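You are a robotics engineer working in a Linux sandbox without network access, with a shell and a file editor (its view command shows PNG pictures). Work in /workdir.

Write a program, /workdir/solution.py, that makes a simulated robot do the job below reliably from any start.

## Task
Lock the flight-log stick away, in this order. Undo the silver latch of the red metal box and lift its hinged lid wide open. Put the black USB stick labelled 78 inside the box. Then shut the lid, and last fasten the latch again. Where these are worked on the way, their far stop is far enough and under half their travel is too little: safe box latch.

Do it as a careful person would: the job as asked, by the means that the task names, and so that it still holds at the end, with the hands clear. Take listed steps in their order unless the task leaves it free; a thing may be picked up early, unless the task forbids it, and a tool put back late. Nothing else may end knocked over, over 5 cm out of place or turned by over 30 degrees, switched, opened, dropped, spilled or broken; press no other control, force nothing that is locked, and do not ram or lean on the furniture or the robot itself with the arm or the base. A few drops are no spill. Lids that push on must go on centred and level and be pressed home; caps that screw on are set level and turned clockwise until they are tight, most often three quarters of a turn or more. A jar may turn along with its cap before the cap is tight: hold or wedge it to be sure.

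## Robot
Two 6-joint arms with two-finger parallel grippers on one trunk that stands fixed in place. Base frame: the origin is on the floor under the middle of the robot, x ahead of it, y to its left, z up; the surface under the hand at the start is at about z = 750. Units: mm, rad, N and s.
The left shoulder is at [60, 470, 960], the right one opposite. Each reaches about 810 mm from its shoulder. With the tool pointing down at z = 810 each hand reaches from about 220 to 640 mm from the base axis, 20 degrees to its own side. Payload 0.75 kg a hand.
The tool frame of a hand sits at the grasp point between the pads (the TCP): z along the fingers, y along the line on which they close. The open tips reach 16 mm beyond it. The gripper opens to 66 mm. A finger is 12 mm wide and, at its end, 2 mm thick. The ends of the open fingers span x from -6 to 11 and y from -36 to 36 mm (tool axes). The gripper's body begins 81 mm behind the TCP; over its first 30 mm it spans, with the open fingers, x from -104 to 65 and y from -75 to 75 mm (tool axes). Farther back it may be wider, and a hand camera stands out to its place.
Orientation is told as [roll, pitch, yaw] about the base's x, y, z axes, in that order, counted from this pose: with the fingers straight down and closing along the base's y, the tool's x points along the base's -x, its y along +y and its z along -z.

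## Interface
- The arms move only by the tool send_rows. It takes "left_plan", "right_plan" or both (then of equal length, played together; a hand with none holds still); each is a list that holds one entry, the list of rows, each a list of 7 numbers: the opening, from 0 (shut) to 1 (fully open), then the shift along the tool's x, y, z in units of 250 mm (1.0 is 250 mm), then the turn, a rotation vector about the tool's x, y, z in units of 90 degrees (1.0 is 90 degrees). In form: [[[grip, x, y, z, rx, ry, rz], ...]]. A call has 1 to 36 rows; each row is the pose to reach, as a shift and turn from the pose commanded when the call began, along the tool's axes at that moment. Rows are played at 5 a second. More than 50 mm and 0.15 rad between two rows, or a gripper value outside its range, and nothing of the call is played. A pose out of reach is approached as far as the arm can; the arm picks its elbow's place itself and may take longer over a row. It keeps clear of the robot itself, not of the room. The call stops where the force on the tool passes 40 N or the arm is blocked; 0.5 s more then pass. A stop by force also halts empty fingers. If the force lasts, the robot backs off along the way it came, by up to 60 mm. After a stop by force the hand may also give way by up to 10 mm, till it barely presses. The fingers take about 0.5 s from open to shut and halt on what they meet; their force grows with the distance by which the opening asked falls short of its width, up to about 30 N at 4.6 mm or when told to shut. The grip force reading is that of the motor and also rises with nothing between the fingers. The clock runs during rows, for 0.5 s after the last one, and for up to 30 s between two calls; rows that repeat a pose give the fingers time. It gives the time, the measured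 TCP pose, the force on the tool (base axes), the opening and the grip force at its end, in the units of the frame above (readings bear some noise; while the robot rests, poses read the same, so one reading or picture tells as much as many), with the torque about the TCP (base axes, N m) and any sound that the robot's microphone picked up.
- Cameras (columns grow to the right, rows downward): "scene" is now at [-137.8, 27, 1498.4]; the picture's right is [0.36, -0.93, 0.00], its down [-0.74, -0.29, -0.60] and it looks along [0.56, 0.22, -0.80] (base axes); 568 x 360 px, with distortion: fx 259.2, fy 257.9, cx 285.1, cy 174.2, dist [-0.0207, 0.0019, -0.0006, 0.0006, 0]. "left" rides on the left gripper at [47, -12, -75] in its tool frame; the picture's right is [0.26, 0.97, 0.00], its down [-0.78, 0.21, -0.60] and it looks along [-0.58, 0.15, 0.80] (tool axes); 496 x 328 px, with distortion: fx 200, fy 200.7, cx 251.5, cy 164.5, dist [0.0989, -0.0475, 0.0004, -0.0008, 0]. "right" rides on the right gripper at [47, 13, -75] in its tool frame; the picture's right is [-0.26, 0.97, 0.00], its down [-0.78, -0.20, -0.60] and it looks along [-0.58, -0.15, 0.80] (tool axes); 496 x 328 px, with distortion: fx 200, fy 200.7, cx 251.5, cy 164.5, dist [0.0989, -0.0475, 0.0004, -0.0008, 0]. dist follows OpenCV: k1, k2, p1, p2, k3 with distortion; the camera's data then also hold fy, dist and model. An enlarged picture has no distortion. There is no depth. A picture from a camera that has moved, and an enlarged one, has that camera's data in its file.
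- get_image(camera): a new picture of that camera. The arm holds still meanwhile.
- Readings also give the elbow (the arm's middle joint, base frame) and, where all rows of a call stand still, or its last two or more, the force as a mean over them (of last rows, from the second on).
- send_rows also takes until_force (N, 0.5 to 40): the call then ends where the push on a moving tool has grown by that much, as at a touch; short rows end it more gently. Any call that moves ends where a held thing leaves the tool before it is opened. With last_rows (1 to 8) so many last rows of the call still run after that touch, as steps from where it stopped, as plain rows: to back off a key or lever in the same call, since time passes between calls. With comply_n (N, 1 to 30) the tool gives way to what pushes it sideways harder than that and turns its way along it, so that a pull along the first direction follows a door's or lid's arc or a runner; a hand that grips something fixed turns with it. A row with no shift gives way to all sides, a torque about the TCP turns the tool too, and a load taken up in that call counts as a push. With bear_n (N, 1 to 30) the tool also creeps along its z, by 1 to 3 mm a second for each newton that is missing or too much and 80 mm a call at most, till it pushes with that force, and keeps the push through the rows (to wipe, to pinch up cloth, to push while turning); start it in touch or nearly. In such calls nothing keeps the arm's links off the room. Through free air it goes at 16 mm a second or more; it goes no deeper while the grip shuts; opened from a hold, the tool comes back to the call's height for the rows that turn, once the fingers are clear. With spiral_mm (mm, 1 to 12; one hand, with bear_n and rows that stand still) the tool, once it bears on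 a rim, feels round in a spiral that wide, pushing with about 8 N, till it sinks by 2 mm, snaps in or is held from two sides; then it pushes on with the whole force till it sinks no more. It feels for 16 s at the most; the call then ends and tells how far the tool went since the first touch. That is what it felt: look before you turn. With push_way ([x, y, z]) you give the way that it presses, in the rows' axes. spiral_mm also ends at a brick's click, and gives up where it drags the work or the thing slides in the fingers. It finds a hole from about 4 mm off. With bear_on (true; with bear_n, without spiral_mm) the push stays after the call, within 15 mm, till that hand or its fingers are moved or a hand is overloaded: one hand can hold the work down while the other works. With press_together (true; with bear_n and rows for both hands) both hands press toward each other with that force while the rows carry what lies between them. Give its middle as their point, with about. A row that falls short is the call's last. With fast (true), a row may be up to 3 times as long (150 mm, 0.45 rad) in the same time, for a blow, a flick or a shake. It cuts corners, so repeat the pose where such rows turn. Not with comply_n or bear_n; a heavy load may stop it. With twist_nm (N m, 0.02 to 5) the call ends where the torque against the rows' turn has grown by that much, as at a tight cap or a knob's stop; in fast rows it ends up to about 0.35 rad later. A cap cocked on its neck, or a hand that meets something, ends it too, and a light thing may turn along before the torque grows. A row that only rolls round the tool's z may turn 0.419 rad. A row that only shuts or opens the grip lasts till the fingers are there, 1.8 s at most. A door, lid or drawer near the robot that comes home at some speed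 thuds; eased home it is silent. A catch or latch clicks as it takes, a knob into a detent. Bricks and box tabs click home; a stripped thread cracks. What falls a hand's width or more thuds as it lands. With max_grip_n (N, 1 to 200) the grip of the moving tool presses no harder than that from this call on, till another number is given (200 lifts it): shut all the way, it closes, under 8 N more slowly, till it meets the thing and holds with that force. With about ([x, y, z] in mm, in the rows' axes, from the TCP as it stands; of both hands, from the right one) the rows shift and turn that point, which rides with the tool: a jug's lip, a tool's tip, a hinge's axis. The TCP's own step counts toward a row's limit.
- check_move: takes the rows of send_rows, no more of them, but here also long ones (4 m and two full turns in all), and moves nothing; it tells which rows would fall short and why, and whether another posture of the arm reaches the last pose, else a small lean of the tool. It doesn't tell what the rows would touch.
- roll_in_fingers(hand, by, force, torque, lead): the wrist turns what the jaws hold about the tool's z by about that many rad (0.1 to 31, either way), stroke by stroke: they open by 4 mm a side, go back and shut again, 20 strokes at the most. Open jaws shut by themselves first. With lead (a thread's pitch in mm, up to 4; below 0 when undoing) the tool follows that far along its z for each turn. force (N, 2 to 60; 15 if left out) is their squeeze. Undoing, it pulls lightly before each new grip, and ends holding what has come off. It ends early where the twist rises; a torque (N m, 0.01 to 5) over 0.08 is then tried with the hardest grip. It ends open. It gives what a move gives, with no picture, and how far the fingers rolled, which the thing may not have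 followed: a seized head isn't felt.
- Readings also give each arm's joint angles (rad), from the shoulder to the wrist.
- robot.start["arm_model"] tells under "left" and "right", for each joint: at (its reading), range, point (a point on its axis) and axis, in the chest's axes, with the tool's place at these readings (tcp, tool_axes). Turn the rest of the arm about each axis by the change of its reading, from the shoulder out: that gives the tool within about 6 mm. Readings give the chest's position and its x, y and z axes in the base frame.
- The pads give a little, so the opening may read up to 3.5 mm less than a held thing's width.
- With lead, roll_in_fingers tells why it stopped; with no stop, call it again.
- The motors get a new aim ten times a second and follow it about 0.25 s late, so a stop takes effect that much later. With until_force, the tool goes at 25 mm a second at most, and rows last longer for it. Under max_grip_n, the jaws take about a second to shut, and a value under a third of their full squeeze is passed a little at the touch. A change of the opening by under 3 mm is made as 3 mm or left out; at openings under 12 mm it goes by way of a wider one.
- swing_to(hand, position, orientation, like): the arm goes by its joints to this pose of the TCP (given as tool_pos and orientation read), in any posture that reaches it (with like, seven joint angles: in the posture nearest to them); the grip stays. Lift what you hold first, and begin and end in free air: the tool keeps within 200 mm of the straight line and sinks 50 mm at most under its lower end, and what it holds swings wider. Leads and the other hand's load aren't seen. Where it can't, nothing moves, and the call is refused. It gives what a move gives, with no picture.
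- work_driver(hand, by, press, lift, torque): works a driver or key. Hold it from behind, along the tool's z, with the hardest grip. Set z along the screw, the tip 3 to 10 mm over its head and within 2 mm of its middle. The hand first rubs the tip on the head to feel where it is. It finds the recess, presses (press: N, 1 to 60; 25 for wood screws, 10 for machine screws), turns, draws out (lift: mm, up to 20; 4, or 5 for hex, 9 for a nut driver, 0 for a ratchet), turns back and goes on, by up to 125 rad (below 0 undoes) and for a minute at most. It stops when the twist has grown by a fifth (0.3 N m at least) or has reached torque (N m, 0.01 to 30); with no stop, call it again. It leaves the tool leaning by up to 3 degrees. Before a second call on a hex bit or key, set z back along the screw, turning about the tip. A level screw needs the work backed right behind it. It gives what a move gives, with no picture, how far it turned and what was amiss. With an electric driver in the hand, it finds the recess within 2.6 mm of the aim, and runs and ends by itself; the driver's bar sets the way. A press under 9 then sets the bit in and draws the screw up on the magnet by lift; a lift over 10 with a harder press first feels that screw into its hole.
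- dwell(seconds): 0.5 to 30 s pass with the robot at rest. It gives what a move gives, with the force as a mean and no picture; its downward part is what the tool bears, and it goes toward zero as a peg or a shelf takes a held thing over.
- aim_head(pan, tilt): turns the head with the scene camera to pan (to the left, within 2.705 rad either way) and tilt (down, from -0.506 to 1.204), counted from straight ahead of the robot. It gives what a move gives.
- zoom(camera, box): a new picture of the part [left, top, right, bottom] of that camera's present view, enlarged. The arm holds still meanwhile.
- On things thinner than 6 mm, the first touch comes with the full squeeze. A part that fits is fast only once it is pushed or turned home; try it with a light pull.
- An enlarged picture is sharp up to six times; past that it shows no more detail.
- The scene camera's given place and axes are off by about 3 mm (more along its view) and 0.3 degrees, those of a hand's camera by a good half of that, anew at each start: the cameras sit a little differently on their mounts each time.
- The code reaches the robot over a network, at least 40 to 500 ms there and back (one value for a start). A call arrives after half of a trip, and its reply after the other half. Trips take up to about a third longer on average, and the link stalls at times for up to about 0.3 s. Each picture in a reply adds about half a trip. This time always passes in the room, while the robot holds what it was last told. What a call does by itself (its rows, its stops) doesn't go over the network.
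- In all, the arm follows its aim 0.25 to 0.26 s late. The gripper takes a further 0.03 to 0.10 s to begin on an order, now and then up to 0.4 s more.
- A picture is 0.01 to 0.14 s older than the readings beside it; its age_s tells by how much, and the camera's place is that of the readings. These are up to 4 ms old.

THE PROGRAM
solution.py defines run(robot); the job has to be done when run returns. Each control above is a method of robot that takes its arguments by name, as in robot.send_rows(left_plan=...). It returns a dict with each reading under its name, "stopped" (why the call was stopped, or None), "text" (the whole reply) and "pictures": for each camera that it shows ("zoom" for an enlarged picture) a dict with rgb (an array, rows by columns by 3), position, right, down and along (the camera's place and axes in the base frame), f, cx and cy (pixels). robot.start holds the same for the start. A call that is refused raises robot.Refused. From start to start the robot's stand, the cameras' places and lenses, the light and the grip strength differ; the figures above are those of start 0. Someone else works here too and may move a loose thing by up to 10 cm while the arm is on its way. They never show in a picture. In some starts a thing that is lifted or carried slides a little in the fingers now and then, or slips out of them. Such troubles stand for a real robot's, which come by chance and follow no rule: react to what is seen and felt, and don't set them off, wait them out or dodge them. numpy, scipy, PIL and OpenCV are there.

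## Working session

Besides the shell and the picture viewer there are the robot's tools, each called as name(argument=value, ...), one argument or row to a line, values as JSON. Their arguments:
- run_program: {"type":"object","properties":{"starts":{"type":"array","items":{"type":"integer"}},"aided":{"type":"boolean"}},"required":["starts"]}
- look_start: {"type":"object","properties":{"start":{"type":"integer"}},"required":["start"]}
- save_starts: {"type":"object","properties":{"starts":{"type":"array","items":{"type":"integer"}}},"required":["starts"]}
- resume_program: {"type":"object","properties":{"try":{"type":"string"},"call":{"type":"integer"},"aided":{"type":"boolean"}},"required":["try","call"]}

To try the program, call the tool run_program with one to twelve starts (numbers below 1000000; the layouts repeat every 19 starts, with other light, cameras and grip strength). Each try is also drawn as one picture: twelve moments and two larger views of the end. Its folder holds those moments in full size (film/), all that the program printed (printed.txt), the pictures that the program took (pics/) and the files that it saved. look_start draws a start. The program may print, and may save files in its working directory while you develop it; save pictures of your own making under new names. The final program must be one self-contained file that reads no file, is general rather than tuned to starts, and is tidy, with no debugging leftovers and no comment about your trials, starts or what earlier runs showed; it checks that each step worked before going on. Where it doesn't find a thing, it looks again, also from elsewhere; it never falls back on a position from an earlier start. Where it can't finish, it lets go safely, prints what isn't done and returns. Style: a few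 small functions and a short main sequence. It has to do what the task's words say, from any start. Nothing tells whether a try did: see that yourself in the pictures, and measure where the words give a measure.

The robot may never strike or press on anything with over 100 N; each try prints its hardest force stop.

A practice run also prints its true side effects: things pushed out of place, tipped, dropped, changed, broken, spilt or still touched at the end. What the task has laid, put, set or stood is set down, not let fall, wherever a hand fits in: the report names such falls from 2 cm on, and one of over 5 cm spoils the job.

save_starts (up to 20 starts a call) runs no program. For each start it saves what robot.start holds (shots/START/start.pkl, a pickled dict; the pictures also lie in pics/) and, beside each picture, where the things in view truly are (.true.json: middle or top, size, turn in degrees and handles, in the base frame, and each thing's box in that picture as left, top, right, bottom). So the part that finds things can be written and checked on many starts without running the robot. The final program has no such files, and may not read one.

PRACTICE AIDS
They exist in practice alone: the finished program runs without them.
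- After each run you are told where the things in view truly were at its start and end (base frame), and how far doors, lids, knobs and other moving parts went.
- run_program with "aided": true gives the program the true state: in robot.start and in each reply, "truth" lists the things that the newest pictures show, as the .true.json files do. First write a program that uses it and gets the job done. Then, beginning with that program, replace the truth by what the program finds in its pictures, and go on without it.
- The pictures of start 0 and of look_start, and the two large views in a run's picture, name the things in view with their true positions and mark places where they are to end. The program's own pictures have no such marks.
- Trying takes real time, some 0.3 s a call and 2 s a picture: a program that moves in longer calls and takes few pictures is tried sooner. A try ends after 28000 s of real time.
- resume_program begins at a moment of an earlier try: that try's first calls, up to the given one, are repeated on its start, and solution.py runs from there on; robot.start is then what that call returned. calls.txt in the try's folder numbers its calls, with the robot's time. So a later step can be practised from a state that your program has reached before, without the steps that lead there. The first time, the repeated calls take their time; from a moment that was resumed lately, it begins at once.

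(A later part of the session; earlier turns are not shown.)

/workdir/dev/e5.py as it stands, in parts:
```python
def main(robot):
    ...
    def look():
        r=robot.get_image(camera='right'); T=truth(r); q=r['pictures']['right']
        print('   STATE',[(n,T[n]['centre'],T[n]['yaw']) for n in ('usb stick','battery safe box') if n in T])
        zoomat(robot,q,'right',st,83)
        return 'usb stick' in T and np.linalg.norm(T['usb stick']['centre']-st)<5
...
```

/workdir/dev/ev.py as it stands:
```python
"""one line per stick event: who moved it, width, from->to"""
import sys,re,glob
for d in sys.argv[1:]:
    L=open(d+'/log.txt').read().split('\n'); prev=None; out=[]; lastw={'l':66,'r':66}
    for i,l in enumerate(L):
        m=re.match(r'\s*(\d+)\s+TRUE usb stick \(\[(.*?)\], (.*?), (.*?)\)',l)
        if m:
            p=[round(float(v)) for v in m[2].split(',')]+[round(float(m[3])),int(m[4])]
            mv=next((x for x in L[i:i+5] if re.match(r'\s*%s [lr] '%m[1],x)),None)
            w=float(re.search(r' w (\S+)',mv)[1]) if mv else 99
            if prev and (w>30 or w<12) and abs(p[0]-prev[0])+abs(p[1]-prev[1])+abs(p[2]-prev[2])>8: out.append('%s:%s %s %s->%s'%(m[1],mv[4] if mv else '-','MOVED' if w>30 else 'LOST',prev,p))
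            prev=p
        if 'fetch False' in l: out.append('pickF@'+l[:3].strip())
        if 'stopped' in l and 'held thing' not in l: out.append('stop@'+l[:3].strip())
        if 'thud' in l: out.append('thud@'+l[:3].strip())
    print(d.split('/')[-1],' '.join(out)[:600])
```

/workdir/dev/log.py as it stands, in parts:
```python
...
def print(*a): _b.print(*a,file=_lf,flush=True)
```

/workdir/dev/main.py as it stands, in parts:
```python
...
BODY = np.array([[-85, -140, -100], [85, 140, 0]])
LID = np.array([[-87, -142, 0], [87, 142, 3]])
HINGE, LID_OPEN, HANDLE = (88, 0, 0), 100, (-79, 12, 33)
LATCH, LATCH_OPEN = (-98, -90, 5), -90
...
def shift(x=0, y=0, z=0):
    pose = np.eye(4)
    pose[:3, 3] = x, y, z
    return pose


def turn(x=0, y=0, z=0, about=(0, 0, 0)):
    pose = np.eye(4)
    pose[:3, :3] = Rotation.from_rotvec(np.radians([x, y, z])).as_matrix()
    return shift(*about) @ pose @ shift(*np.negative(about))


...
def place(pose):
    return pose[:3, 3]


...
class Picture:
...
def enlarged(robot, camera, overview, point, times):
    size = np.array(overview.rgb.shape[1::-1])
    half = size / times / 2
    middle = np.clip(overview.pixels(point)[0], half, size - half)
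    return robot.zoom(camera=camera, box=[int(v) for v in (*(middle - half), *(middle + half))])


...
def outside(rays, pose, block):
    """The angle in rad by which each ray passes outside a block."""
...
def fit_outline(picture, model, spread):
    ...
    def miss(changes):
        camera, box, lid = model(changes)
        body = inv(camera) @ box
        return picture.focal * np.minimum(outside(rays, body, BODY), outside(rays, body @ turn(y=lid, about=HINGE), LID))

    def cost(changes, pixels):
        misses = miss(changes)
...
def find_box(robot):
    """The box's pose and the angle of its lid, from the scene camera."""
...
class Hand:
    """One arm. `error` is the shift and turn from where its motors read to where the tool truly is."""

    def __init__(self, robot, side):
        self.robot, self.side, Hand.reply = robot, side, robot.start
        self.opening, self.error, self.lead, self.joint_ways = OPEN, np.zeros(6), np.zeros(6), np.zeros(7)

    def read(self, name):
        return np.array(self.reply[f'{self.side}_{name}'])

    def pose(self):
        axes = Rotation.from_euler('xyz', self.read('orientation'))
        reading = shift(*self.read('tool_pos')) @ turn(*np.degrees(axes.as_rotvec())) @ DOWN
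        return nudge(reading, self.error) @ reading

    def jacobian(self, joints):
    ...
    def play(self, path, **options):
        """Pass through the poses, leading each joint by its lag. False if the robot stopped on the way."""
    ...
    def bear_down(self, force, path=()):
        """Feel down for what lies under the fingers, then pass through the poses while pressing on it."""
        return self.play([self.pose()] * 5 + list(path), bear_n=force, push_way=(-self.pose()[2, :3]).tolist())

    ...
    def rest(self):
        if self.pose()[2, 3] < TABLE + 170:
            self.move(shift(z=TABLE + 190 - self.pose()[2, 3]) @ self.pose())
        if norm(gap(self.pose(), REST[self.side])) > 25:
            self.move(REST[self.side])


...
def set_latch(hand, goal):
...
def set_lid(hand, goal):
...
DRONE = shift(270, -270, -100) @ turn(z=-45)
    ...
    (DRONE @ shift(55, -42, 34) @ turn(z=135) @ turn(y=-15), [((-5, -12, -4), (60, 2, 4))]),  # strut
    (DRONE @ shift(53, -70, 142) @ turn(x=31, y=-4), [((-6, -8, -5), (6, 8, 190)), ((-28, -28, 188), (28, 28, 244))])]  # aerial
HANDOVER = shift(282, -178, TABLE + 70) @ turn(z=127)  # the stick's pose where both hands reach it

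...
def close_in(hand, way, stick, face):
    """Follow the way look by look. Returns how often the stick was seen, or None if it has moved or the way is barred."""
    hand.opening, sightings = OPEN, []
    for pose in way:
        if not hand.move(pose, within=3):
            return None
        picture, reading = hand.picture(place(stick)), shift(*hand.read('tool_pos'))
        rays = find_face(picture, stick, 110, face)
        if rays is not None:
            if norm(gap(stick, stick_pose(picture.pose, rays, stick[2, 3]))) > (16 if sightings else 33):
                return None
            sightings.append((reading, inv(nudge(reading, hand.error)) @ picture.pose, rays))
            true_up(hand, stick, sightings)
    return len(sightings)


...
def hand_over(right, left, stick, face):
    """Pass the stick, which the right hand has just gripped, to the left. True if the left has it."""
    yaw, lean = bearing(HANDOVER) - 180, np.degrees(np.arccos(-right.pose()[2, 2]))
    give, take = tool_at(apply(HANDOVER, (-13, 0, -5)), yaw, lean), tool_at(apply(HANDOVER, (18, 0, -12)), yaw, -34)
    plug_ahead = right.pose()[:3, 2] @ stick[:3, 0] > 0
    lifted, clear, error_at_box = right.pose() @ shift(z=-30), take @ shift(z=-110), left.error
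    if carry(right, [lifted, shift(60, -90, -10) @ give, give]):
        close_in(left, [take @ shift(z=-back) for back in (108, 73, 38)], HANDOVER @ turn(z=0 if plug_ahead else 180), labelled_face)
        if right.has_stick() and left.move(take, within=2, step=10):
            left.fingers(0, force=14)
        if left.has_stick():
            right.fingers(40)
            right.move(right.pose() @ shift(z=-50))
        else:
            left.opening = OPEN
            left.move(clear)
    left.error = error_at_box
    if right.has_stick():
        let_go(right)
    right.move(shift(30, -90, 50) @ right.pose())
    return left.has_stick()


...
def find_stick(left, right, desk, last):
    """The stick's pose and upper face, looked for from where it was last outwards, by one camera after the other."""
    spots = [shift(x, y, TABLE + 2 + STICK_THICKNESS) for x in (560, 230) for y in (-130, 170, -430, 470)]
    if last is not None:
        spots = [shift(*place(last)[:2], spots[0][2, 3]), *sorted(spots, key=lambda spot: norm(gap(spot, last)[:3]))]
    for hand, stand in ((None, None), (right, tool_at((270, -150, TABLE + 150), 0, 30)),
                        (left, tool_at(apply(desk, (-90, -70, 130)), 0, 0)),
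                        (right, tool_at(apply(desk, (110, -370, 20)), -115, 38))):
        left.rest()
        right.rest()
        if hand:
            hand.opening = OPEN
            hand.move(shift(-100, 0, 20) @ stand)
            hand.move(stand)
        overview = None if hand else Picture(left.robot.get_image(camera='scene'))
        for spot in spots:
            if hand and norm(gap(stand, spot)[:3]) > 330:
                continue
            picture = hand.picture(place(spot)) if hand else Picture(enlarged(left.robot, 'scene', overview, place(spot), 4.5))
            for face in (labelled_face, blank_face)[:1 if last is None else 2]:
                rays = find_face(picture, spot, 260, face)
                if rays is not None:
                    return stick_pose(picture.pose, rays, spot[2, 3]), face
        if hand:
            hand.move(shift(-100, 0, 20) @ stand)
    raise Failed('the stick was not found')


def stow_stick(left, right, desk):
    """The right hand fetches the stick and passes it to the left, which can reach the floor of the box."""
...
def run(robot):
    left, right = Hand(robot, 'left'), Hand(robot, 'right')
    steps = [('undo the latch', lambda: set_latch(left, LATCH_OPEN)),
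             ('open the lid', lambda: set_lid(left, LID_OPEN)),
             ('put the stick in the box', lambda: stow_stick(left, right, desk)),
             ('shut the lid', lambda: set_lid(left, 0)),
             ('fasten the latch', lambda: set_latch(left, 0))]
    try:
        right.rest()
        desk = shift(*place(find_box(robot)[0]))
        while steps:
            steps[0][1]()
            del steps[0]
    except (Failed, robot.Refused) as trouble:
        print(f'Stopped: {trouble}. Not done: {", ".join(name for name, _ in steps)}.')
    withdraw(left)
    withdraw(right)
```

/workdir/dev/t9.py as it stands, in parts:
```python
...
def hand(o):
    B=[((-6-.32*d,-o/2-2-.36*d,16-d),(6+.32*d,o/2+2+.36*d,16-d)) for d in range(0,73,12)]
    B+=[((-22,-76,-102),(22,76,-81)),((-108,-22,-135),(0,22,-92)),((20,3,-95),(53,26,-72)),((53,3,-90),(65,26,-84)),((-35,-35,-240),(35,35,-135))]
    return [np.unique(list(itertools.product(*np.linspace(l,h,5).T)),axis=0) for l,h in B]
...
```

run_program(
  starts=[19,22,25,38,41,44,21,23],
  aided=true,
)

```text
start 19: the program ran to its end; ended at 226 s after 156 calls; force stops 1, the hardest at 40 N; side effects: none; picture: runs/033_start19/film.png
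truly, at the start (base frame, mm): safe box latch middle [277.0, 80.0, 861.0], turned to 0.0 degrees (shut 0.0, open 90.0); safe box lid middle [368.0, 170.0, 853.0], turned to -0.0 degrees (shut 0.0, open 100.0); usb stick middle [594.0, -155.0, 758.0], turned -4.0 degrees; battery safe box middle [359.0, 170.0, 802.0], turned -90.0 degrees; propeller nut middle [409.0, -53.0, 907.0], turned -90.0 degrees; aisle side heavy motor middle [409.0, -53.0, 860.0], turned to -0.0 degrees (shut 0.0, open 360.0); aisle side propeller middle [601.0, -540.0, 870.0], turned -90.0 degrees; aisle side small motor middle [607.0, -556.0, 857.0], turned to 0.0 degrees (shut 0.0, open 360.0)
truly, at the end (base frame, mm): safe box latch middle [280.0, 84.0, 861.0], turned to -0.0 degrees (shut 0.0, open 90.0); safe box lid middle [373.0, 172.0, 853.0], turned to -0.0 degrees (shut 0.0, open 100.0); microfibre cloth middle [353.0, 598.0, 753.0], its own corners [[239.0, 694.0, 753.0], [254.0, 490.0, 753.0], [460.0, 505.0, 753.0], [444.0, 709.0, 754.0]], 100% lying open; battery safe box middle [364.0, 172.0, 802.0], turned -92.0 degrees; aisle side propeller middle [601.0, -540.0, 870.0], turned -90.0 degrees; aisle side small motor middle [607.0, -556.0, 857.0], turned to 0.0 degrees (shut 0.0, open 360.0)
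truly, parts that move: safe box latch turns from 0 (shut) to 90 (open) degrees: 0 at the start, 0 to 90 on the way, -0 at the end; safe box lid turns from 0 (shut) to 100 (open) degrees: -0 at the start, -0 to 100 on the way, -0 at the end; aisle side heavy motor turns from 0 (shut) to 360 (open) degrees: -0 at the start, -0 to -0 on the way, -0 at the end; aisle side small motor turns from 0 (shut) to 360 (open) degrees: 0 at the start, 0 to 0 on the way, 0 at the end; outer heavy motor turns from 0 (shut) to 360 (open) degrees: -0 at the start, -0 to -0 on the way, -0 at the end; inner whip aerial turns from 0 (shut) to 75 (open) degrees: -0 at the start, -0 to -0 on the way, -0 at the end; outer whip aerial turns from 0 (shut) to 75 (open) degrees: -0 at the start, -0 to -0 on the way, -0 at the end; inner heavy motor turns from 0 (shut) to 360 (open) degrees: -0 at the start, -0 to -0 on the way, -0 at the end

start 22: the program ran to its end; ended at 236 s after 158 calls; force stops 0; side effects: none; picture: runs/033_start22/film.png
truly, at the start (base frame, mm): safe box latch middle [277.0, 80.0, 861.0], turned to 0.0 degrees (shut 0.0, open 90.0); safe box lid middle [368.0, 170.0, 853.0], turned to -0.0 degrees (shut 0.0, open 100.0); usb stick middle [594.0, -155.0, 758.0], turned -4.0 degrees; propeller nut middle [409.0, -53.0, 907.0], turned -90.0 degrees; battery safe box middle [359.0, 170.0, 802.0], turned -90.0 degrees; aisle side heavy motor middle [409.0, -53.0, 860.0], turned to -0.0 degrees (shut 0.0, open 360.0); aisle side propeller middle [601.0, -540.0, 870.0], turned -90.0 degrees; aisle side small motor middle [607.0, -556.0, 857.0], turned to 0.0 degrees (shut 0.0, open 360.0); yellow parts tray middle [545.0, 180.0, 759.0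], turned -90.0 degrees
truly, at the end (base frame, mm): safe box latch middle [281.0, 78.0, 861.0], turned to -0.0 degrees (shut 0.0, open 90.0); safe box lid middle [371.0, 169.0, 853.0], turned to -0.0 degrees (shut 0.0, open 100.0); microfibre cloth middle [353.0, 598.0, 753.0], its own corners [[239.0, 694.0, 753.0], [254.0, 490.0, 753.0], [460.0, 505.0, 753.0], [444.0, 709.0, 754.0]], 100% lying open; aisle side propeller middle [601.0, -540.0, 870.0], turned -90.0 degrees; battery safe box middle [362.0, 168.0, 802.0], turned -90.0 degrees; aisle side small motor middle [607.0, -556.0, 857.0], turned to 0.0 degrees (shut 0.0, open 360.0)
truly, parts that move: safe box latch turns from 0 (shut) to 90 (open) degrees: 0 at the start, 0 to 90 on the way, -0 at the end; safe box lid turns from 0 (shut) to 100 (open) degrees: -0 at the start, -0 to 100 on the way, -0 at the end; aisle side heavy motor turns from 0 (shut) to 360 (open) degrees: -0 at the start, -0 to -0 on the way, -0 at the end; aisle side small motor turns from 0 (shut) to 360 (open) degrees: 0 at the start, 0 to 0 on the way, 0 at the end; outer heavy motor turns from 0 (shut) to 360 (open) degrees: -0 at the start, -0 to -0 on the way, -0 at the end; inner whip aerial turns from 0 (shut) to 75 (open) degrees: -0 at the start, -0 to -0 on the way, -0 at the end; outer whip aerial turns from 0 (shut) to 75 (open) degrees: -0 at the start, -0 to -0 on the way, -0 at the end; inner heavy motor turns from 0 (shut) to 360 (open) degrees: -0 at the start, -0 to -0 on the way, -0 at the end

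start 25: the program ran to its end; ended at 240 s after 164 calls; force stops 0; side effects: none; picture: runs/033_start25/film.png
truly, at the start (base frame, mm): safe box latch middle [277.0, 80.0, 861.0], turned to 0.0 degrees (shut 0.0, open 90.0); safe box lid middle [368.0, 170.0, 853.0], turned to -0.0 degrees (shut 0.0, open 100.0); usb stick middle [594.0, -155.0, 758.0], turned -4.0 degrees; battery safe box middle [359.0, 170.0, 802.0], turned -90.0 degrees; propeller nut middle [409.0, -53.0, 907.0], turned -90.0 degrees; aisle side heavy motor middle [409.0, -53.0, 860.0], turned to -0.0 degrees (shut 0.0, open 360.0); aisle side propeller middle [601.0, -540.0, 870.0], turned -90.0 degrees; aisle side small motor middle [607.0, -556.0, 857.0], turned to 0.0 degrees (shut 0.0, open 360.0)
truly, at the end (base frame, mm): safe box latch middle [278.0, 80.0, 861.0], turned to -0.0 degrees (shut 0.0, open 90.0); safe box lid middle [370.0, 170.0, 853.0], turned to -0.0 degrees (shut 0.0, open 100.0); microfibre cloth middle [353.0, 598.0, 753.0], its own corners [[239.0, 694.0, 753.0], [254.0, 490.0, 753.0], [460.0, 505.0, 753.0], [444.0, 709.0, 754.0]], 100% lying open; battery safe box middle [361.0, 170.0, 802.0], turned -90.0 degrees; aisle side propeller middle [601.0, -540.0, 870.0], turned -90.0 degrees; aisle side small motor middle [607.0, -556.0, 857.0], turned to 0.0 degrees (shut 0.0, open 360.0)
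truly, parts that move: safe box latch turns from 0 (shut) to 90 (open) degrees: 0 at the start, 0 to 90 on the way, -0 at the end; safe box lid turns from 0 (shut) to 100 (open) degrees: -0 at the start, -0 to 100 on the way, -0 at the end; aisle side heavy motor turns from 0 (shut) to 360 (open) degrees: -0 at the start, -0 to -0 on the way, -0 at the end; aisle side small motor turns from 0 (shut) to 360 (open) degrees: 0 at the start, 0 to 0 on the way, 0 at the end; outer heavy motor turns from 0 (shut) to 360 (open) degrees: -0 at the start, -0 to -0 on the way, -0 at the end; inner whip aerial turns from 0 (shut) to 75 (open) degrees: -0 at the start, -0 to -0 on the way, -0 at the end; outer whip aerial turns from 0 (shut) to 75 (open) degrees: -0 at the start, -0 to -0 on the way, -0 at the end; inner heavy motor turns from 0 (shut) to 360 (open) degrees: -0 at the start, -0 to -0 on the way, -0 at the end

start 38: the program ran to its end; ended at 271 s after 158 calls; force stops 1, the hardest at 40 N; side effects: none; picture: runs/033_start38/film.png
truly, at the start (base frame, mm): safe box latch middle [277.0, 80.0, 861.0], turned to 0.0 degrees (shut 0.0, open 90.0); safe box lid middle [368.0, 170.0, 853.0], turned to -0.0 degrees (shut 0.0, open 100.0); usb stick middle [594.0, -155.0, 758.0], turned -4.0 degrees; propeller nut middle [409.0, -53.0, 907.0], turned -90.0 degrees; aisle side heavy motor middle [409.0, -53.0, 860.0], turned to -0.0 degrees (shut 0.0, open 360.0); battery safe box middle [359.0, 170.0, 802.0], turned -90.0 degrees
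truly, at the end (base frame, mm): safe box latch middle [279.0, 80.0, 861.0], turned to -0.0 degrees (shut 0.0, open 90.0); safe box lid middle [370.0, 169.0, 853.0], turned to -0.0 degrees (shut 0.0, open 100.0); microfibre cloth middle [353.0, 598.0, 753.0], its own corners [[239.0, 694.0, 753.0], [254.0, 490.0, 753.0], [460.0, 505.0, 753.0], [444.0, 709.0, 754.0]], 100% lying open; battery safe box middle [361.0, 170.0, 802.0], turned -90.0 degrees; aisle side propeller middle [601.0, -540.0, 870.0], turned -90.0 degrees
truly, parts that move: safe box latch turns from 0 (shut) to 90 (open) degrees: 0 at the start, 0 to 90 on the way, -0 at the end; safe box lid turns from 0 (shut) to 100 (open) degrees: -0 at the start, -0 to 100 on the way, -0 at the end; aisle side heavy motor turns from 0 (shut) to 360 (open) degrees: -0 at the start, -0 to -0 on the way, -0 at the end; aisle side small motor turns from 0 (shut) to 360 (open) degrees: 0 at the start, 0 to 0 on the way, 0 at the end; outer heavy motor turns from 0 (shut) to 360 (open) degrees: -0 at the start, -0 to -0 on the way, -0 at the end; inner whip aerial turns from 0 (shut) to 75 (open) degrees: -0 at the start, -0 to -0 on the way, -0 at the end; outer whip aerial turns from 0 (shut) to 75 (open) degrees: -0 at the start, -0 to -0 on the way, -0 at the end; inner heavy motor turns from 0 (shut) to 360 (open) degrees: -0 at the start, -0 to -0 on the way, -0 at the end

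start 41: the program ran to its end; ended at 262 s after 163 calls; force stops 0; side effects: none; picture: runs/033_start41/film.png
truly, at the start (base frame, mm): safe box latch middle [277.0, 80.0, 861.0], turned to 0.0 degrees (shut 0.0, open 90.0); safe box lid middle [368.0, 170.0, 853.0], turned to -0.0 degrees (shut 0.0, open 100.0); usb stick middle [594.0, -155.0, 758.0], turned -4.0 degrees; propeller nut middle [409.0, -53.0, 907.0], turned -90.0 degrees; aisle side heavy motor middle [409.0, -53.0, 860.0], turned to -0.0 degrees (shut 0.0, open 360.0); battery safe box middle [359.0, 170.0, 802.0], turned -90.0 degrees; blue parts tray middle [545.0, 320.0, 759.0], turned -90.0 degrees; yellow parts tray middle [545.0, 180.0, 759.0], turned -90.0 degrees
truly, at the end (base frame, mm): safe box latch middle [283.0, 81.0, 861.0], turned to -0.0 degrees (shut 0.0, open 90.0); safe box lid middle [375.0, 170.0, 853.0], turned to -0.0 degrees (shut 0.0, open 100.0); microfibre cloth middle [353.0, 598.0, 753.0], its own corners [[239.0, 694.0, 753.0], [254.0, 490.0, 753.0], [460.0, 505.0, 753.0], [444.0, 709.0, 754.0]], 100% lying open; battery safe box middle [366.0, 170.0, 802.0], turned -91.0 degrees; aisle side propeller middle [601.0, -540.0, 870.0], turned -90.0 degrees; aisle side small motor middle [607.0, -556.0, 857.0], turned to 0.0 degrees (shut 0.0, open 360.0)
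truly, parts that move: safe box latch turns from 0 (shut) to 90 (open) degrees: 0 at the start, 0 to 90 on the way, -0 at the end; safe box lid turns from 0 (shut) to 100 (open) degrees: -0 at the start, -0 to 100 on the way, -0 at the end; aisle side heavy motor turns from 0 (shut) to 360 (open) degrees: -0 at the start, -0 to -0 on the way, -0 at the end; aisle side small motor turns from 0 (shut) to 360 (open) degrees: 0 at the start, 0 to 0 on the way, 0 at the end; outer heavy motor turns from 0 (shut) to 360 (open) degrees: -0 at the start, -0 to -0 on the way, -0 at the end; inner whip aerial turns from 0 (shut) to 75 (open) degrees: -0 at the start, -0 to -0 on the way, -0 at the end; outer whip aerial turns from 0 (shut) to 75 (open) degrees: -0 at the start, -0 to -0 on the way, -0 at the end; inner heavy motor turns from 0 (shut) to 360 (open) degrees: -0 at the start, -0 to -0 on the way, -0 at the end

start 44: the program ran to its end; ended at 223 s after 153 calls; force stops 0; side effects: none; picture: runs/033_start44/film.png
truly, at the start (base frame, mm): safe box latch middle [277.0, 80.0, 861.0], turned to 0.0 degrees (shut 0.0, open 90.0); safe box lid middle [368.0, 170.0, 853.0], turned to -0.0 degrees (shut 0.0, open 100.0); usb stick middle [594.0, -156.0, 758.0], turned -4.0 degrees; propeller nut middle [409.0, -53.0, 907.0], turned -90.0 degrees; aisle side heavy motor middle [409.0, -53.0, 860.0], turned to -0.0 degrees (shut 0.0, open 360.0); battery safe box middle [360.0, 170.0, 802.0], turned -90.0 degrees
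truly, at the end (base frame, mm): safe box latch middle [286.0, 81.0, 861.0], turned to -0.0 degrees (shut 0.0, open 90.0); safe box lid middle [378.0, 170.0, 853.0], turned to -0.0 degrees (shut 0.0, open 100.0); microfibre cloth middle [353.0, 598.0, 753.0], its own corners [[239.0, 694.0, 753.0], [254.0, 490.0, 753.0], [460.0, 505.0, 753.0], [444.0, 709.0, 754.0]], 100% lying open; battery safe box middle [369.0, 170.0, 802.0], turned -90.0 degrees; aisle side propeller middle [601.0, -540.0, 870.0], turned -90.0 degrees; aisle side small motor middle [607.0, -556.0, 857.0], turned to 0.0 degrees (shut 0.0, open 360.0)
truly, parts that move: safe box latch turns from 0 (shut) to 90 (open) degrees: 0 at the start, 0 to 90 on the way, -0 at the end; safe box lid turns from 0 (shut) to 100 (open) degrees: -0 at the start, -0 to 100 on the way, -0 at the end; aisle side heavy motor turns from 0 (shut) to 360 (open) degrees: -0 at the start, -0 to -0 on the way, -0 at the end; aisle side small motor turns from 0 (shut) to 360 (open) degrees: 0 at the start, 0 to 0 on the way, 0 at the end; outer heavy motor turns from 0 (shut) to 360 (open) degrees: -0 at the start, -0 to -0 on the way, -0 at the end; inner whip aerial turns from 0 (shut) to 75 (open) degrees: -0 at the start, -0 to -0 on the way, -0 at the end; outer whip aerial turns from 0 (shut) to 75 (open) degrees: -0 at the start, -0 to -0 on the way, -0 at the end; inner heavy motor turns from 0 (shut) to 360 (open) degrees: -0 at the start, -0 to -0 on the way, -0 at the end

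start 21: the program ran to its end; ended at 218 s after 159 calls; force stops 0; side effects: none; picture: runs/033_start21/film.png
truly, at the start (base frame, mm): safe box latch middle [227.0, 80.0, 861.0], turned to 0.0 degrees (shut 0.0, open 90.0); safe box lid middle [318.0, 170.0, 853.0], turned to -0.0 degrees (shut 0.0, open 100.0); usb stick middle [544.0, -155.0, 758.0], turned -4.0 degrees; battery safe box middle [309.0, 170.0, 802.0], turned -90.0 degrees; aisle side propeller middle [551.0, -540.0, 870.0], turned -90.0 degrees; blue parts tray middle [495.0, 320.0, 759.0], turned -90.0 degrees; aisle side small motor middle [557.0, -556.0, 857.0], turned to 0.0 degrees (shut 0.0, open 360.0); propeller nut middle [359.0, -53.0, 907.0], turned -90.0 degrees; yellow parts tray middle [495.0, 180.0, 759.0], turned -90.0 degrees; aisle side heavy motor middle [359.0, -53.0, 860.0], turned to -0.0 degrees (shut 0.0, open 360.0); outer heavy motor middle [704.0, 337.0, 860.0], turned to -0.0 degrees (shut 0.0, open 360.0)
truly, at the end (base frame, mm): safe box latch middle [224.0, 84.0, 861.0], turned to -0.0 degrees (shut 0.0, open 90.0); safe box lid middle [315.0, 174.0, 853.0], turned to -0.0 degrees (shut 0.0, open 100.0); aisle side propeller middle [551.0, -540.0, 870.0], turned -90.0 degrees; aisle side small motor middle [557.0, -556.0, 857.0], turned to 0.0 degrees (shut 0.0, open 360.0); microfibre cloth middle [303.0, 598.0, 753.0], its own corners [[189.0, 694.0, 753.0], [204.0, 490.0, 753.0], [410.0, 505.0, 753.0], [394.0, 709.0, 754.0]], 100% lying open; battery safe box middle [306.0, 174.0, 802.0], turned -90.0 degrees
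truly, parts that move: safe box latch turns from 0 (shut) to 90 (open) degrees: 0 at the start, 0 to 90 on the way, -0 at the end; safe box lid turns from 0 (shut) to 100 (open) degrees: -0 at the start, -0 to 100 on the way, -0 at the end; aisle side small motor turns from 0 (shut) to 360 (open) degrees: 0 at the start, 0 to 0 on the way, 0 at the end; aisle side heavy motor turns from 0 (shut) to 360 (open) degrees: -0 at the start, -0 to -0 on the way, -0 at the end; outer heavy motor turns from 0 (shut) to 360 (open) degrees: -0 at the start, -0 to -0 on the way, -0 at the end; inner whip aerial turns from 0 (shut) to 75 (open) degrees: -0 at the start, -0 to -0 on the way, -0 at the end; outer whip aerial turns from 0 (shut) to 75 (open) degrees: -0 at the start, -0 to -0 on the way, -0 at the end; inner heavy motor turns from 0 (shut) to 360 (open) degrees: -0 at the start, -0 to -0 on the way, -0 at the end

start 23: the program ran to its end; ended at 240 s after 161 calls; force stops 0; side effects: none; picture: runs/033_start23/film.png
truly, at the start (base frame, mm): safe box latch middle [227.0, 130.0, 861.0], turned to 0.0 degrees (shut 0.0, open 90.0); safe box lid middle [318.0, 220.0, 853.0], turned to -0.0 degrees (shut 0.0, open 100.0); usb stick middle [544.0, -105.0, 758.0], turned -4.0 degrees; aisle side propeller middle [551.0, -490.0, 870.0], turned -90.0 degrees; aisle side small motor middle [557.0, -506.0, 857.0], turned to 0.0 degrees (shut 0.0, open 360.0); propeller nut middle [359.0, -3.0, 907.0], turned -90.0 degrees; battery safe box middle [309.0, 220.0, 802.0], turned -90.0 degrees; aisle side heavy motor middle [359.0, -3.0, 860.0], turned to -0.0 degrees (shut 0.0, open 360.0)
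truly, at the end (base frame, mm): safe box latch middle [227.0, 131.0, 861.0], turned to -0.0 degrees (shut 0.0, open 90.0); safe box lid middle [318.0, 220.0, 853.0], turned to -0.0 degrees (shut 0.0, open 100.0); aisle side propeller middle [551.0, -490.0, 870.0], turned -90.0 degrees; battery safe box middle [309.0, 220.0, 802.0], turned -90.0 degrees; aisle side small motor middle [557.0, -506.0, 857.0], turned to 0.0 degrees (shut 0.0, open 360.0); microfibre cloth middle [303.0, 648.0, 753.0], its own corners [[189.0, 744.0, 753.0], [204.0, 540.0, 753.0], [410.0, 555.0, 753.0], [394.0, 759.0, 754.0]], 100% lying open; blue parts tray middle [495.0, 370.0, 759.0], turned -90.0 degrees
truly, parts that move: safe box latch turns from 0 (shut) to 90 (open) degrees: 0 at the start, 0 to 90 on the way, -0 at the end; safe box lid turns from 0 (shut) to 100 (open) degrees: -0 at the start, -0 to 100 on the way, -0 at the end; aisle side small motor turns from 0 (shut) to 360 (open) degrees: 0 at the start, 0 to 0 on the way, 0 at the end; aisle side heavy motor turns from 0 (shut) to 360 (open) degrees: -0 at the start, -0 to -0 on the way, -0 at the end; outer heavy motor turns from 0 (shut) to 360 (open) degrees: -0 at the start, -0 to -0 on the way, -0 at the end; inner whip aerial turns from 0 (shut) to 75 (open) degrees: -0 at the start, -0 to -0 on the way, -0 at the end; outer whip aerial turns from 0 (shut) to 75 (open) degrees: -0 at the start, -0 to -0 on the way, -0 at the end; inner heavy motor turns from 0 (shut) to 360 (open) degrees: -0 at the start, -0 to -0 on the way, -0 at the end
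```

```bash
cd /workdir; python3 dev/ev.py runs/033_*; for r in runs/033_*; do echo $r $(grep "TRUE usb" $r/log.txt | tail -1) $(grep "TRUE safe box lid" $r/log.txt | awk '{printf "%s:%s ",$1,$NF}'); done; for s in 19 38; do grep -n -i -B8 -A10 "force\|stop" runs/033_start$s/log.txt | cut -c1-200; done
```

```text
033_start19 stop@41
033_start21 97:l MOVED [315, 157, 767, -2, 106]->[315, 158, 758, -2, 90]
033_start22 96:l MOVED [368, 153, 767, 0, 106]->[368, 155, 758, 0, 90]
033_start23 103:l MOVED [316, 194, 768, 1, 106]->[316, 196, 758, 0, 90]
033_start25 
033_start38 stop@41
033_start41 101:l MOVED [371, 159, 766, -1, 104]->[371, 160, 758, -1, 90]
033_start44 
runs/033_start19 144 TRUE usb stick ([375.0, 158.0, 758.0], 0.0, 90) 1:0 38:41 39:87 40:94 41:100 116:60 117:12 118:4 119:0
runs/033_start21 120 TRUE usb stick ([311.0, 161.0, 758.0], -1.0, 90) 1:0 38:39 39:88 40:94 41:100 117:59 118:14 119:6 120:0
runs/033_start22 144 TRUE usb stick ([370.0, 154.0, 758.0], 0.0, 90) 1:0 39:40 40:88 41:94 42:100 117:60 118:12 119:4 120:0
runs/033_start23 124 TRUE usb stick ([315.0, 198.0, 758.0], 0.0, 90) 1:0 42:39 43:87 44:94 45:100 122:58 123:11 124:3 125:0
runs/033_start25 123 TRUE usb stick ([367.0, 155.0, 758.0], 1.0, 90) 1:0 43:40 44:87 45:94 46:100 122:60 123:11 124:4 125:0
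runs/033_start38 145 TRUE usb stick ([369.0, 152.0, 758.0], 0.0, 90) 1:0 38:41 39:87 40:94 41:100 117:60 118:13 119:5 120:0
runs/033_start41 150 TRUE usb stick ([375.0, 159.0, 758.0], 0.0, 90) 1:0 41:41 42:88 43:94 44:100 123:59 124:12 125:4 126:0
runs/033_start44 139 TRUE usb stick ([376.0, 157.0, 758.0], 0.0, 90) 1:0 38:40 39:87 40:94 41:99 42:100 116:59 117:12 118:4 119:0
48- 38       TRUE safe box lid 41
49- 38 l 43.6 n13 [355. 188. 982.] e [ 0.2  0.5 -1.3] 0.2 F [-13   6  -7] w 3.2 
50- 39       TRUE safe box lid 87
51- 39 l 46.9 n13 [ 485.  184. 1016.] e [-0.4  0.  -2.2] 0.4 F [-26   9 -11] w 3.1 
52- 40       TRUE safe box lid 94
53- 40 l 50.1 n13 [ 505.  184. 1012.] e [ 1.  -0.1 -2. ] 0.5 F [-30  11 -15] w 3.2 
54- 41       TRUE safe box lid 100
55- 41       TRUE battery safe box ([361.0, 173.0, 802.0], -91.0, 0)
56: 41 l 53.3 n13 [ 521.  183. 1008.] e [-1.7 -0.  -0.6] 0.2 F [-7  2 -4] w 3.2 stopped in row 13 (left hand): the force on the tool passed its limit at 40 N (the readings are from after the
57- 42 l 54.5 n3 [ 521.  183. 1006.] e [ 0.3 -0.2 -1.5] 0.1 F [ 5 -2  1] w 20.2 
58- 43 l 56.4 n6 [ 519.  185. 1091.] e [-2.8  1.8  9.1] 0.6 F [ 26 -11  11] w 20.2 
59- 44 l 57.5 n2 [ 521.  182. 1083.] e [-0.1 -1.1  1.6] 0.5 F [5 0 8] w 20.2 
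60- 45 l 61.7 n18 [ 277.   86. 1081.] e [ 2.   1.1 -2.2] 0.7 F [ -9  18 -12] w 20.2 
61- 46 l 65.7 n16 [ 247.  418. 1120.] e [-2.8 -2.5  0.2] 1.0 F [ 9 -4  6] w 20.2 
62- 49     fit [ 9.4  0.1 -1.2] 0.57
63- 49     fit [ 0.  0. -0.] 0.57
64- 49     fit [3.] 0.54
65- 49     find_box [378.4 171.7 850.   -1.2] lid 100.0 (0.2s)
66- 51     find_face lab [ 602.1 -163.9  761.    86. ] (0.8s)
47- 38       TRUE safe box lid 41
48- 38 l 56.6 n13 [359. 191. 982.] e [ 1.2  0.4 -1. ] 0.1 F [-13   7  -7] w 3.4 
49- 39       TRUE safe box lid 87
50- 39 l 60.1 n13 [ 488.  189. 1016.] e [-1.  -0.4 -2.3] 0.4 F [-24   9 -12] w 3.0 
51- 40       TRUE safe box lid 94
52- 40 l 63.6 n13 [ 508.  189. 1012.] e [ 1.  -0.6 -2.5] 0.5 F [-30  11 -14] w 3.0 
53- 41       TRUE safe box lid 100
54- 41       TRUE battery safe box ([361.0, 171.0, 802.0], -90.0, 0)
55: 41 l 67.3 n13 [ 526.  190. 1007.] e [-0.3  0.2 -1.8] 0.3 F [0 0 1] w 3.4 stopped in row 13 (left hand): the force on the tool passed its limit at 40 N (the readings are from after the
56- 42 l 68.8 n3 [ 526.  190. 1007.] e [ 0.1 -0.1 -0.1] 0.0 F [-1  1 -1] w 20.1 
57- 43 l 70.6 n5 [ 523.  190. 1089.] e [-2.2  0.7  7.3] 0.5 F [ 21 -10   9] w 20.1 
58- 44 l 75.1 n18 [ 278.   87. 1080.] e [-0.8  0.6 -9.1] 1.3 F [ -9  18 -11] w 20.1 
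59- 45 l 79.1 n16 [ 250.  420. 1118.] e [-0.3 -0.2 -2.1] 1.0 F [10 -3  8] w 20.1 
60- 48     fit [ 8.4 22.1 -0. ] 0.54
61- 48     fit [ 0.  0. -0.] 0.54
62- 48     fit [4.4] 0.51
63- 48     find_box [380.  175.2 850.   -0. ] lid 100.0 (0.2s)
64- 50     find_face lab [ 606.2 -159.9  761.    86.2] (0.7s)
65- 53     fit [ 8.4 22.2 -0. ] 0.55
```

```bash
cd /workdir; cp dev/main.py dev/main_v5.py; awk 'length>120{print FILENAME": "NR": "length}' dev/main.py; python3 -m pyflakes dev/main.py 2>&1 | head; wc -l dev/main.py; grep -n "bear_down\|HANDOVER\|STICK_THICKNESS" dev/main.py | cut -c1-150
```

```text
dev/main.py: 178: 121
dev/main.py: 450: 128
dev/main.py: 548: 122
dev/main.py: 612: 133
dev/main.py: 656: 127
python3.13: No module named pyflakes
707 dev/main.py
24:STICK_THICKNESS = 9
330:    def bear_down(self, force, path=()):
451:HANDOVER = shift(282, -178, TABLE + 70) @ turn(z=127)  # the stick's pose where both hands reach it
498:            tips = apply(stick, (end * (0.2 * abs(skew) - 13), 0, 4 - STICK_THICKNESS))
501:        corner = apply(stick, (-30 * end, 10 * end * side, 4 - STICK_THICKNESS))
576:            right.bear_down(2)
600:            hand.bear_down(2)
607:    yaw, lean = bearing(HANDOVER) - 180, np.degrees(np.arccos(-right.pose()[2, 2]))
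608:    give, take = tool_at(apply(HANDOVER, (-13, 0, -5)), yaw, lean), tool_at(apply(HANDOVER, (18, 0, -12)), yaw, -34)
612:        close_in(left, [take @ shift(z=-back) for back in (108, 73, 38)], HANDOVER @ turn(z=0 if plug_ahead else 180), labelled_face)
640:    spots = [shift(x, y, TABLE + 2 + STICK_THICKNESS) for x in (560, 230) for y in (-130, 170, -430, 470)]
676:            passed, stick = hand_over(right, left, stick, face), HANDOVER
```

```bash
cd /workdir; python3 - <<'E'
s=open('dev/main.py').read()
def rep(a,b,n=1):
    global s
    assert s.count(a)==n,(a,s.count(a))
    s=s.replace(a,b)
rep("""        body = inv(camera) @ box
        return picture.focal * np.minimum(outside(rays, body, BODY), outside(rays, body @ turn(y=lid, about=HINGE), LID))
""","""        body = inv(camera) @ box
        cover = body @ turn(y=lid, about=HINGE)
        return picture.focal * np.minimum(outside(rays, body, BODY), outside(rays, cover, LID))
""")
rep('''    def bear_down(self, force, path=()):
        """Feel down for what lies under the fingers, then pass through the poses while pressing on it."""
        return self.play([self.pose()] * 5 + list(path), bear_n=force, push_way=(-self.pose()[2, :3]).tolist())
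''','''    def touch_down(self):
        """Sink until the fingers, or what they hold, rest lightly on something."""
        self.play([self.pose()] * 5, bear_n=2, push_way=(-self.pose()[2, :3]).tolist())
''')
rep("bear_down(2)","touch_down()",2)
rep('''    """One arm. `error` is the shift and turn from where its motors read to where the tool truly is."""

    def __init__(self, robot, side):
        self.robot, self.side, Hand.reply = robot, side, robot.start
''','''    """One arm. `error` is the shift and turn from where its motors read to where the tool truly is."""

    reply = None  # the newest readings, shared by both hands

    def __init__(self, robot, side):
        self.robot, self.side, Hand.reply = robot, side, robot.start
''')
rep("""    (DRONE @ shift(53, -70, 142) @ turn(x=31, y=-4), [((-6, -8, -5), (6, 8, 190)), ((-28, -28, 188), (28, 28, 244))])]  # aerial
""","""    (DRONE @ shift(53, -70, 142) @ turn(x=31, y=-4), [((-6, -8, -5), (6, 8, 190)),  # aerial
                                                      ((-28, -28, 188), (28, 28, 244))])]
""")
rep('''    """Follow the way look by look. Returns how often the stick was seen, or None if it has moved or the way is barred."""
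''','''    """Follow the way look by look. Returns how often the stick was seen; None if it has moved or the way is barred."""
''')
rep("""    plug_ahead = right.pose()[:3, 2] @ stick[:3, 0] > 0
""","""    held = HANDOVER if right.pose()[:3, 2] @ stick[:3, 0] > 0 else HANDOVER @ turn(z=180)
""")
rep("""HANDOVER @ turn(z=0 if plug_ahead else 180), labelled_face)""","""held, labelled_face)""")
rep("""            picture = hand.picture(place(spot)) if hand else Picture(enlarged(left.robot, 'scene', overview, place(spot), 4.5))
""","""            point = place(spot)
            picture = hand.picture(point) if hand else Picture(enlarged(left.robot, 'scene', overview, point, 4.5))
""")
rep("""    steps = [('undo the latch', lambda: set_latch(left, LATCH_OPEN)),
             ('open the lid', lambda: set_lid(left, LID_OPEN)),
             ('put the stick in the box', lambda: stow_stick(left, right, desk)),
             ('shut the lid', lambda: set_lid(left, 0)),
             ('fasten the latch', lambda: set_latch(left, 0))]
    try:
        right.rest()
        desk = shift(*place(find_box(robot)[0]))
        while steps:
            steps[0][1]()
            del steps[0]
    except (Failed, robot.Refused) as trouble:
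        print(f'Stopped: {trouble}. Not done: {", ".join(name for name, _ in steps)}.')
""","""    to_do = ['undo the latch', 'open the lid', 'put the stick in the box', 'shut the lid', 'fasten the latch']
    try:
        right.rest()
        desk = shift(*place(find_box(robot)[0]))
        for step in (lambda: set_latch(left, LATCH_OPEN),
                     lambda: set_lid(left, LID_OPEN),
                     lambda: stow_stick(left, right, desk),
                     lambda: set_lid(left, 0),
                     lambda: set_latch(left, 0)):
            step()
            del to_do[0]
    except (Failed, robot.Refused) as trouble:
        print(f'Stopped: {trouble}. Not done: {", ".join(to_do)}.')
""")
open('dev/main.py','w').write(s)
E
awk 'length>120{print FILENAME": "NR": "length}' dev/main.py; cat dev/main.py dev/dbg.py > solution.py; python3 -c "import ast;ast.parse(open('solution.py').read())"
```

```text
(no output)
```

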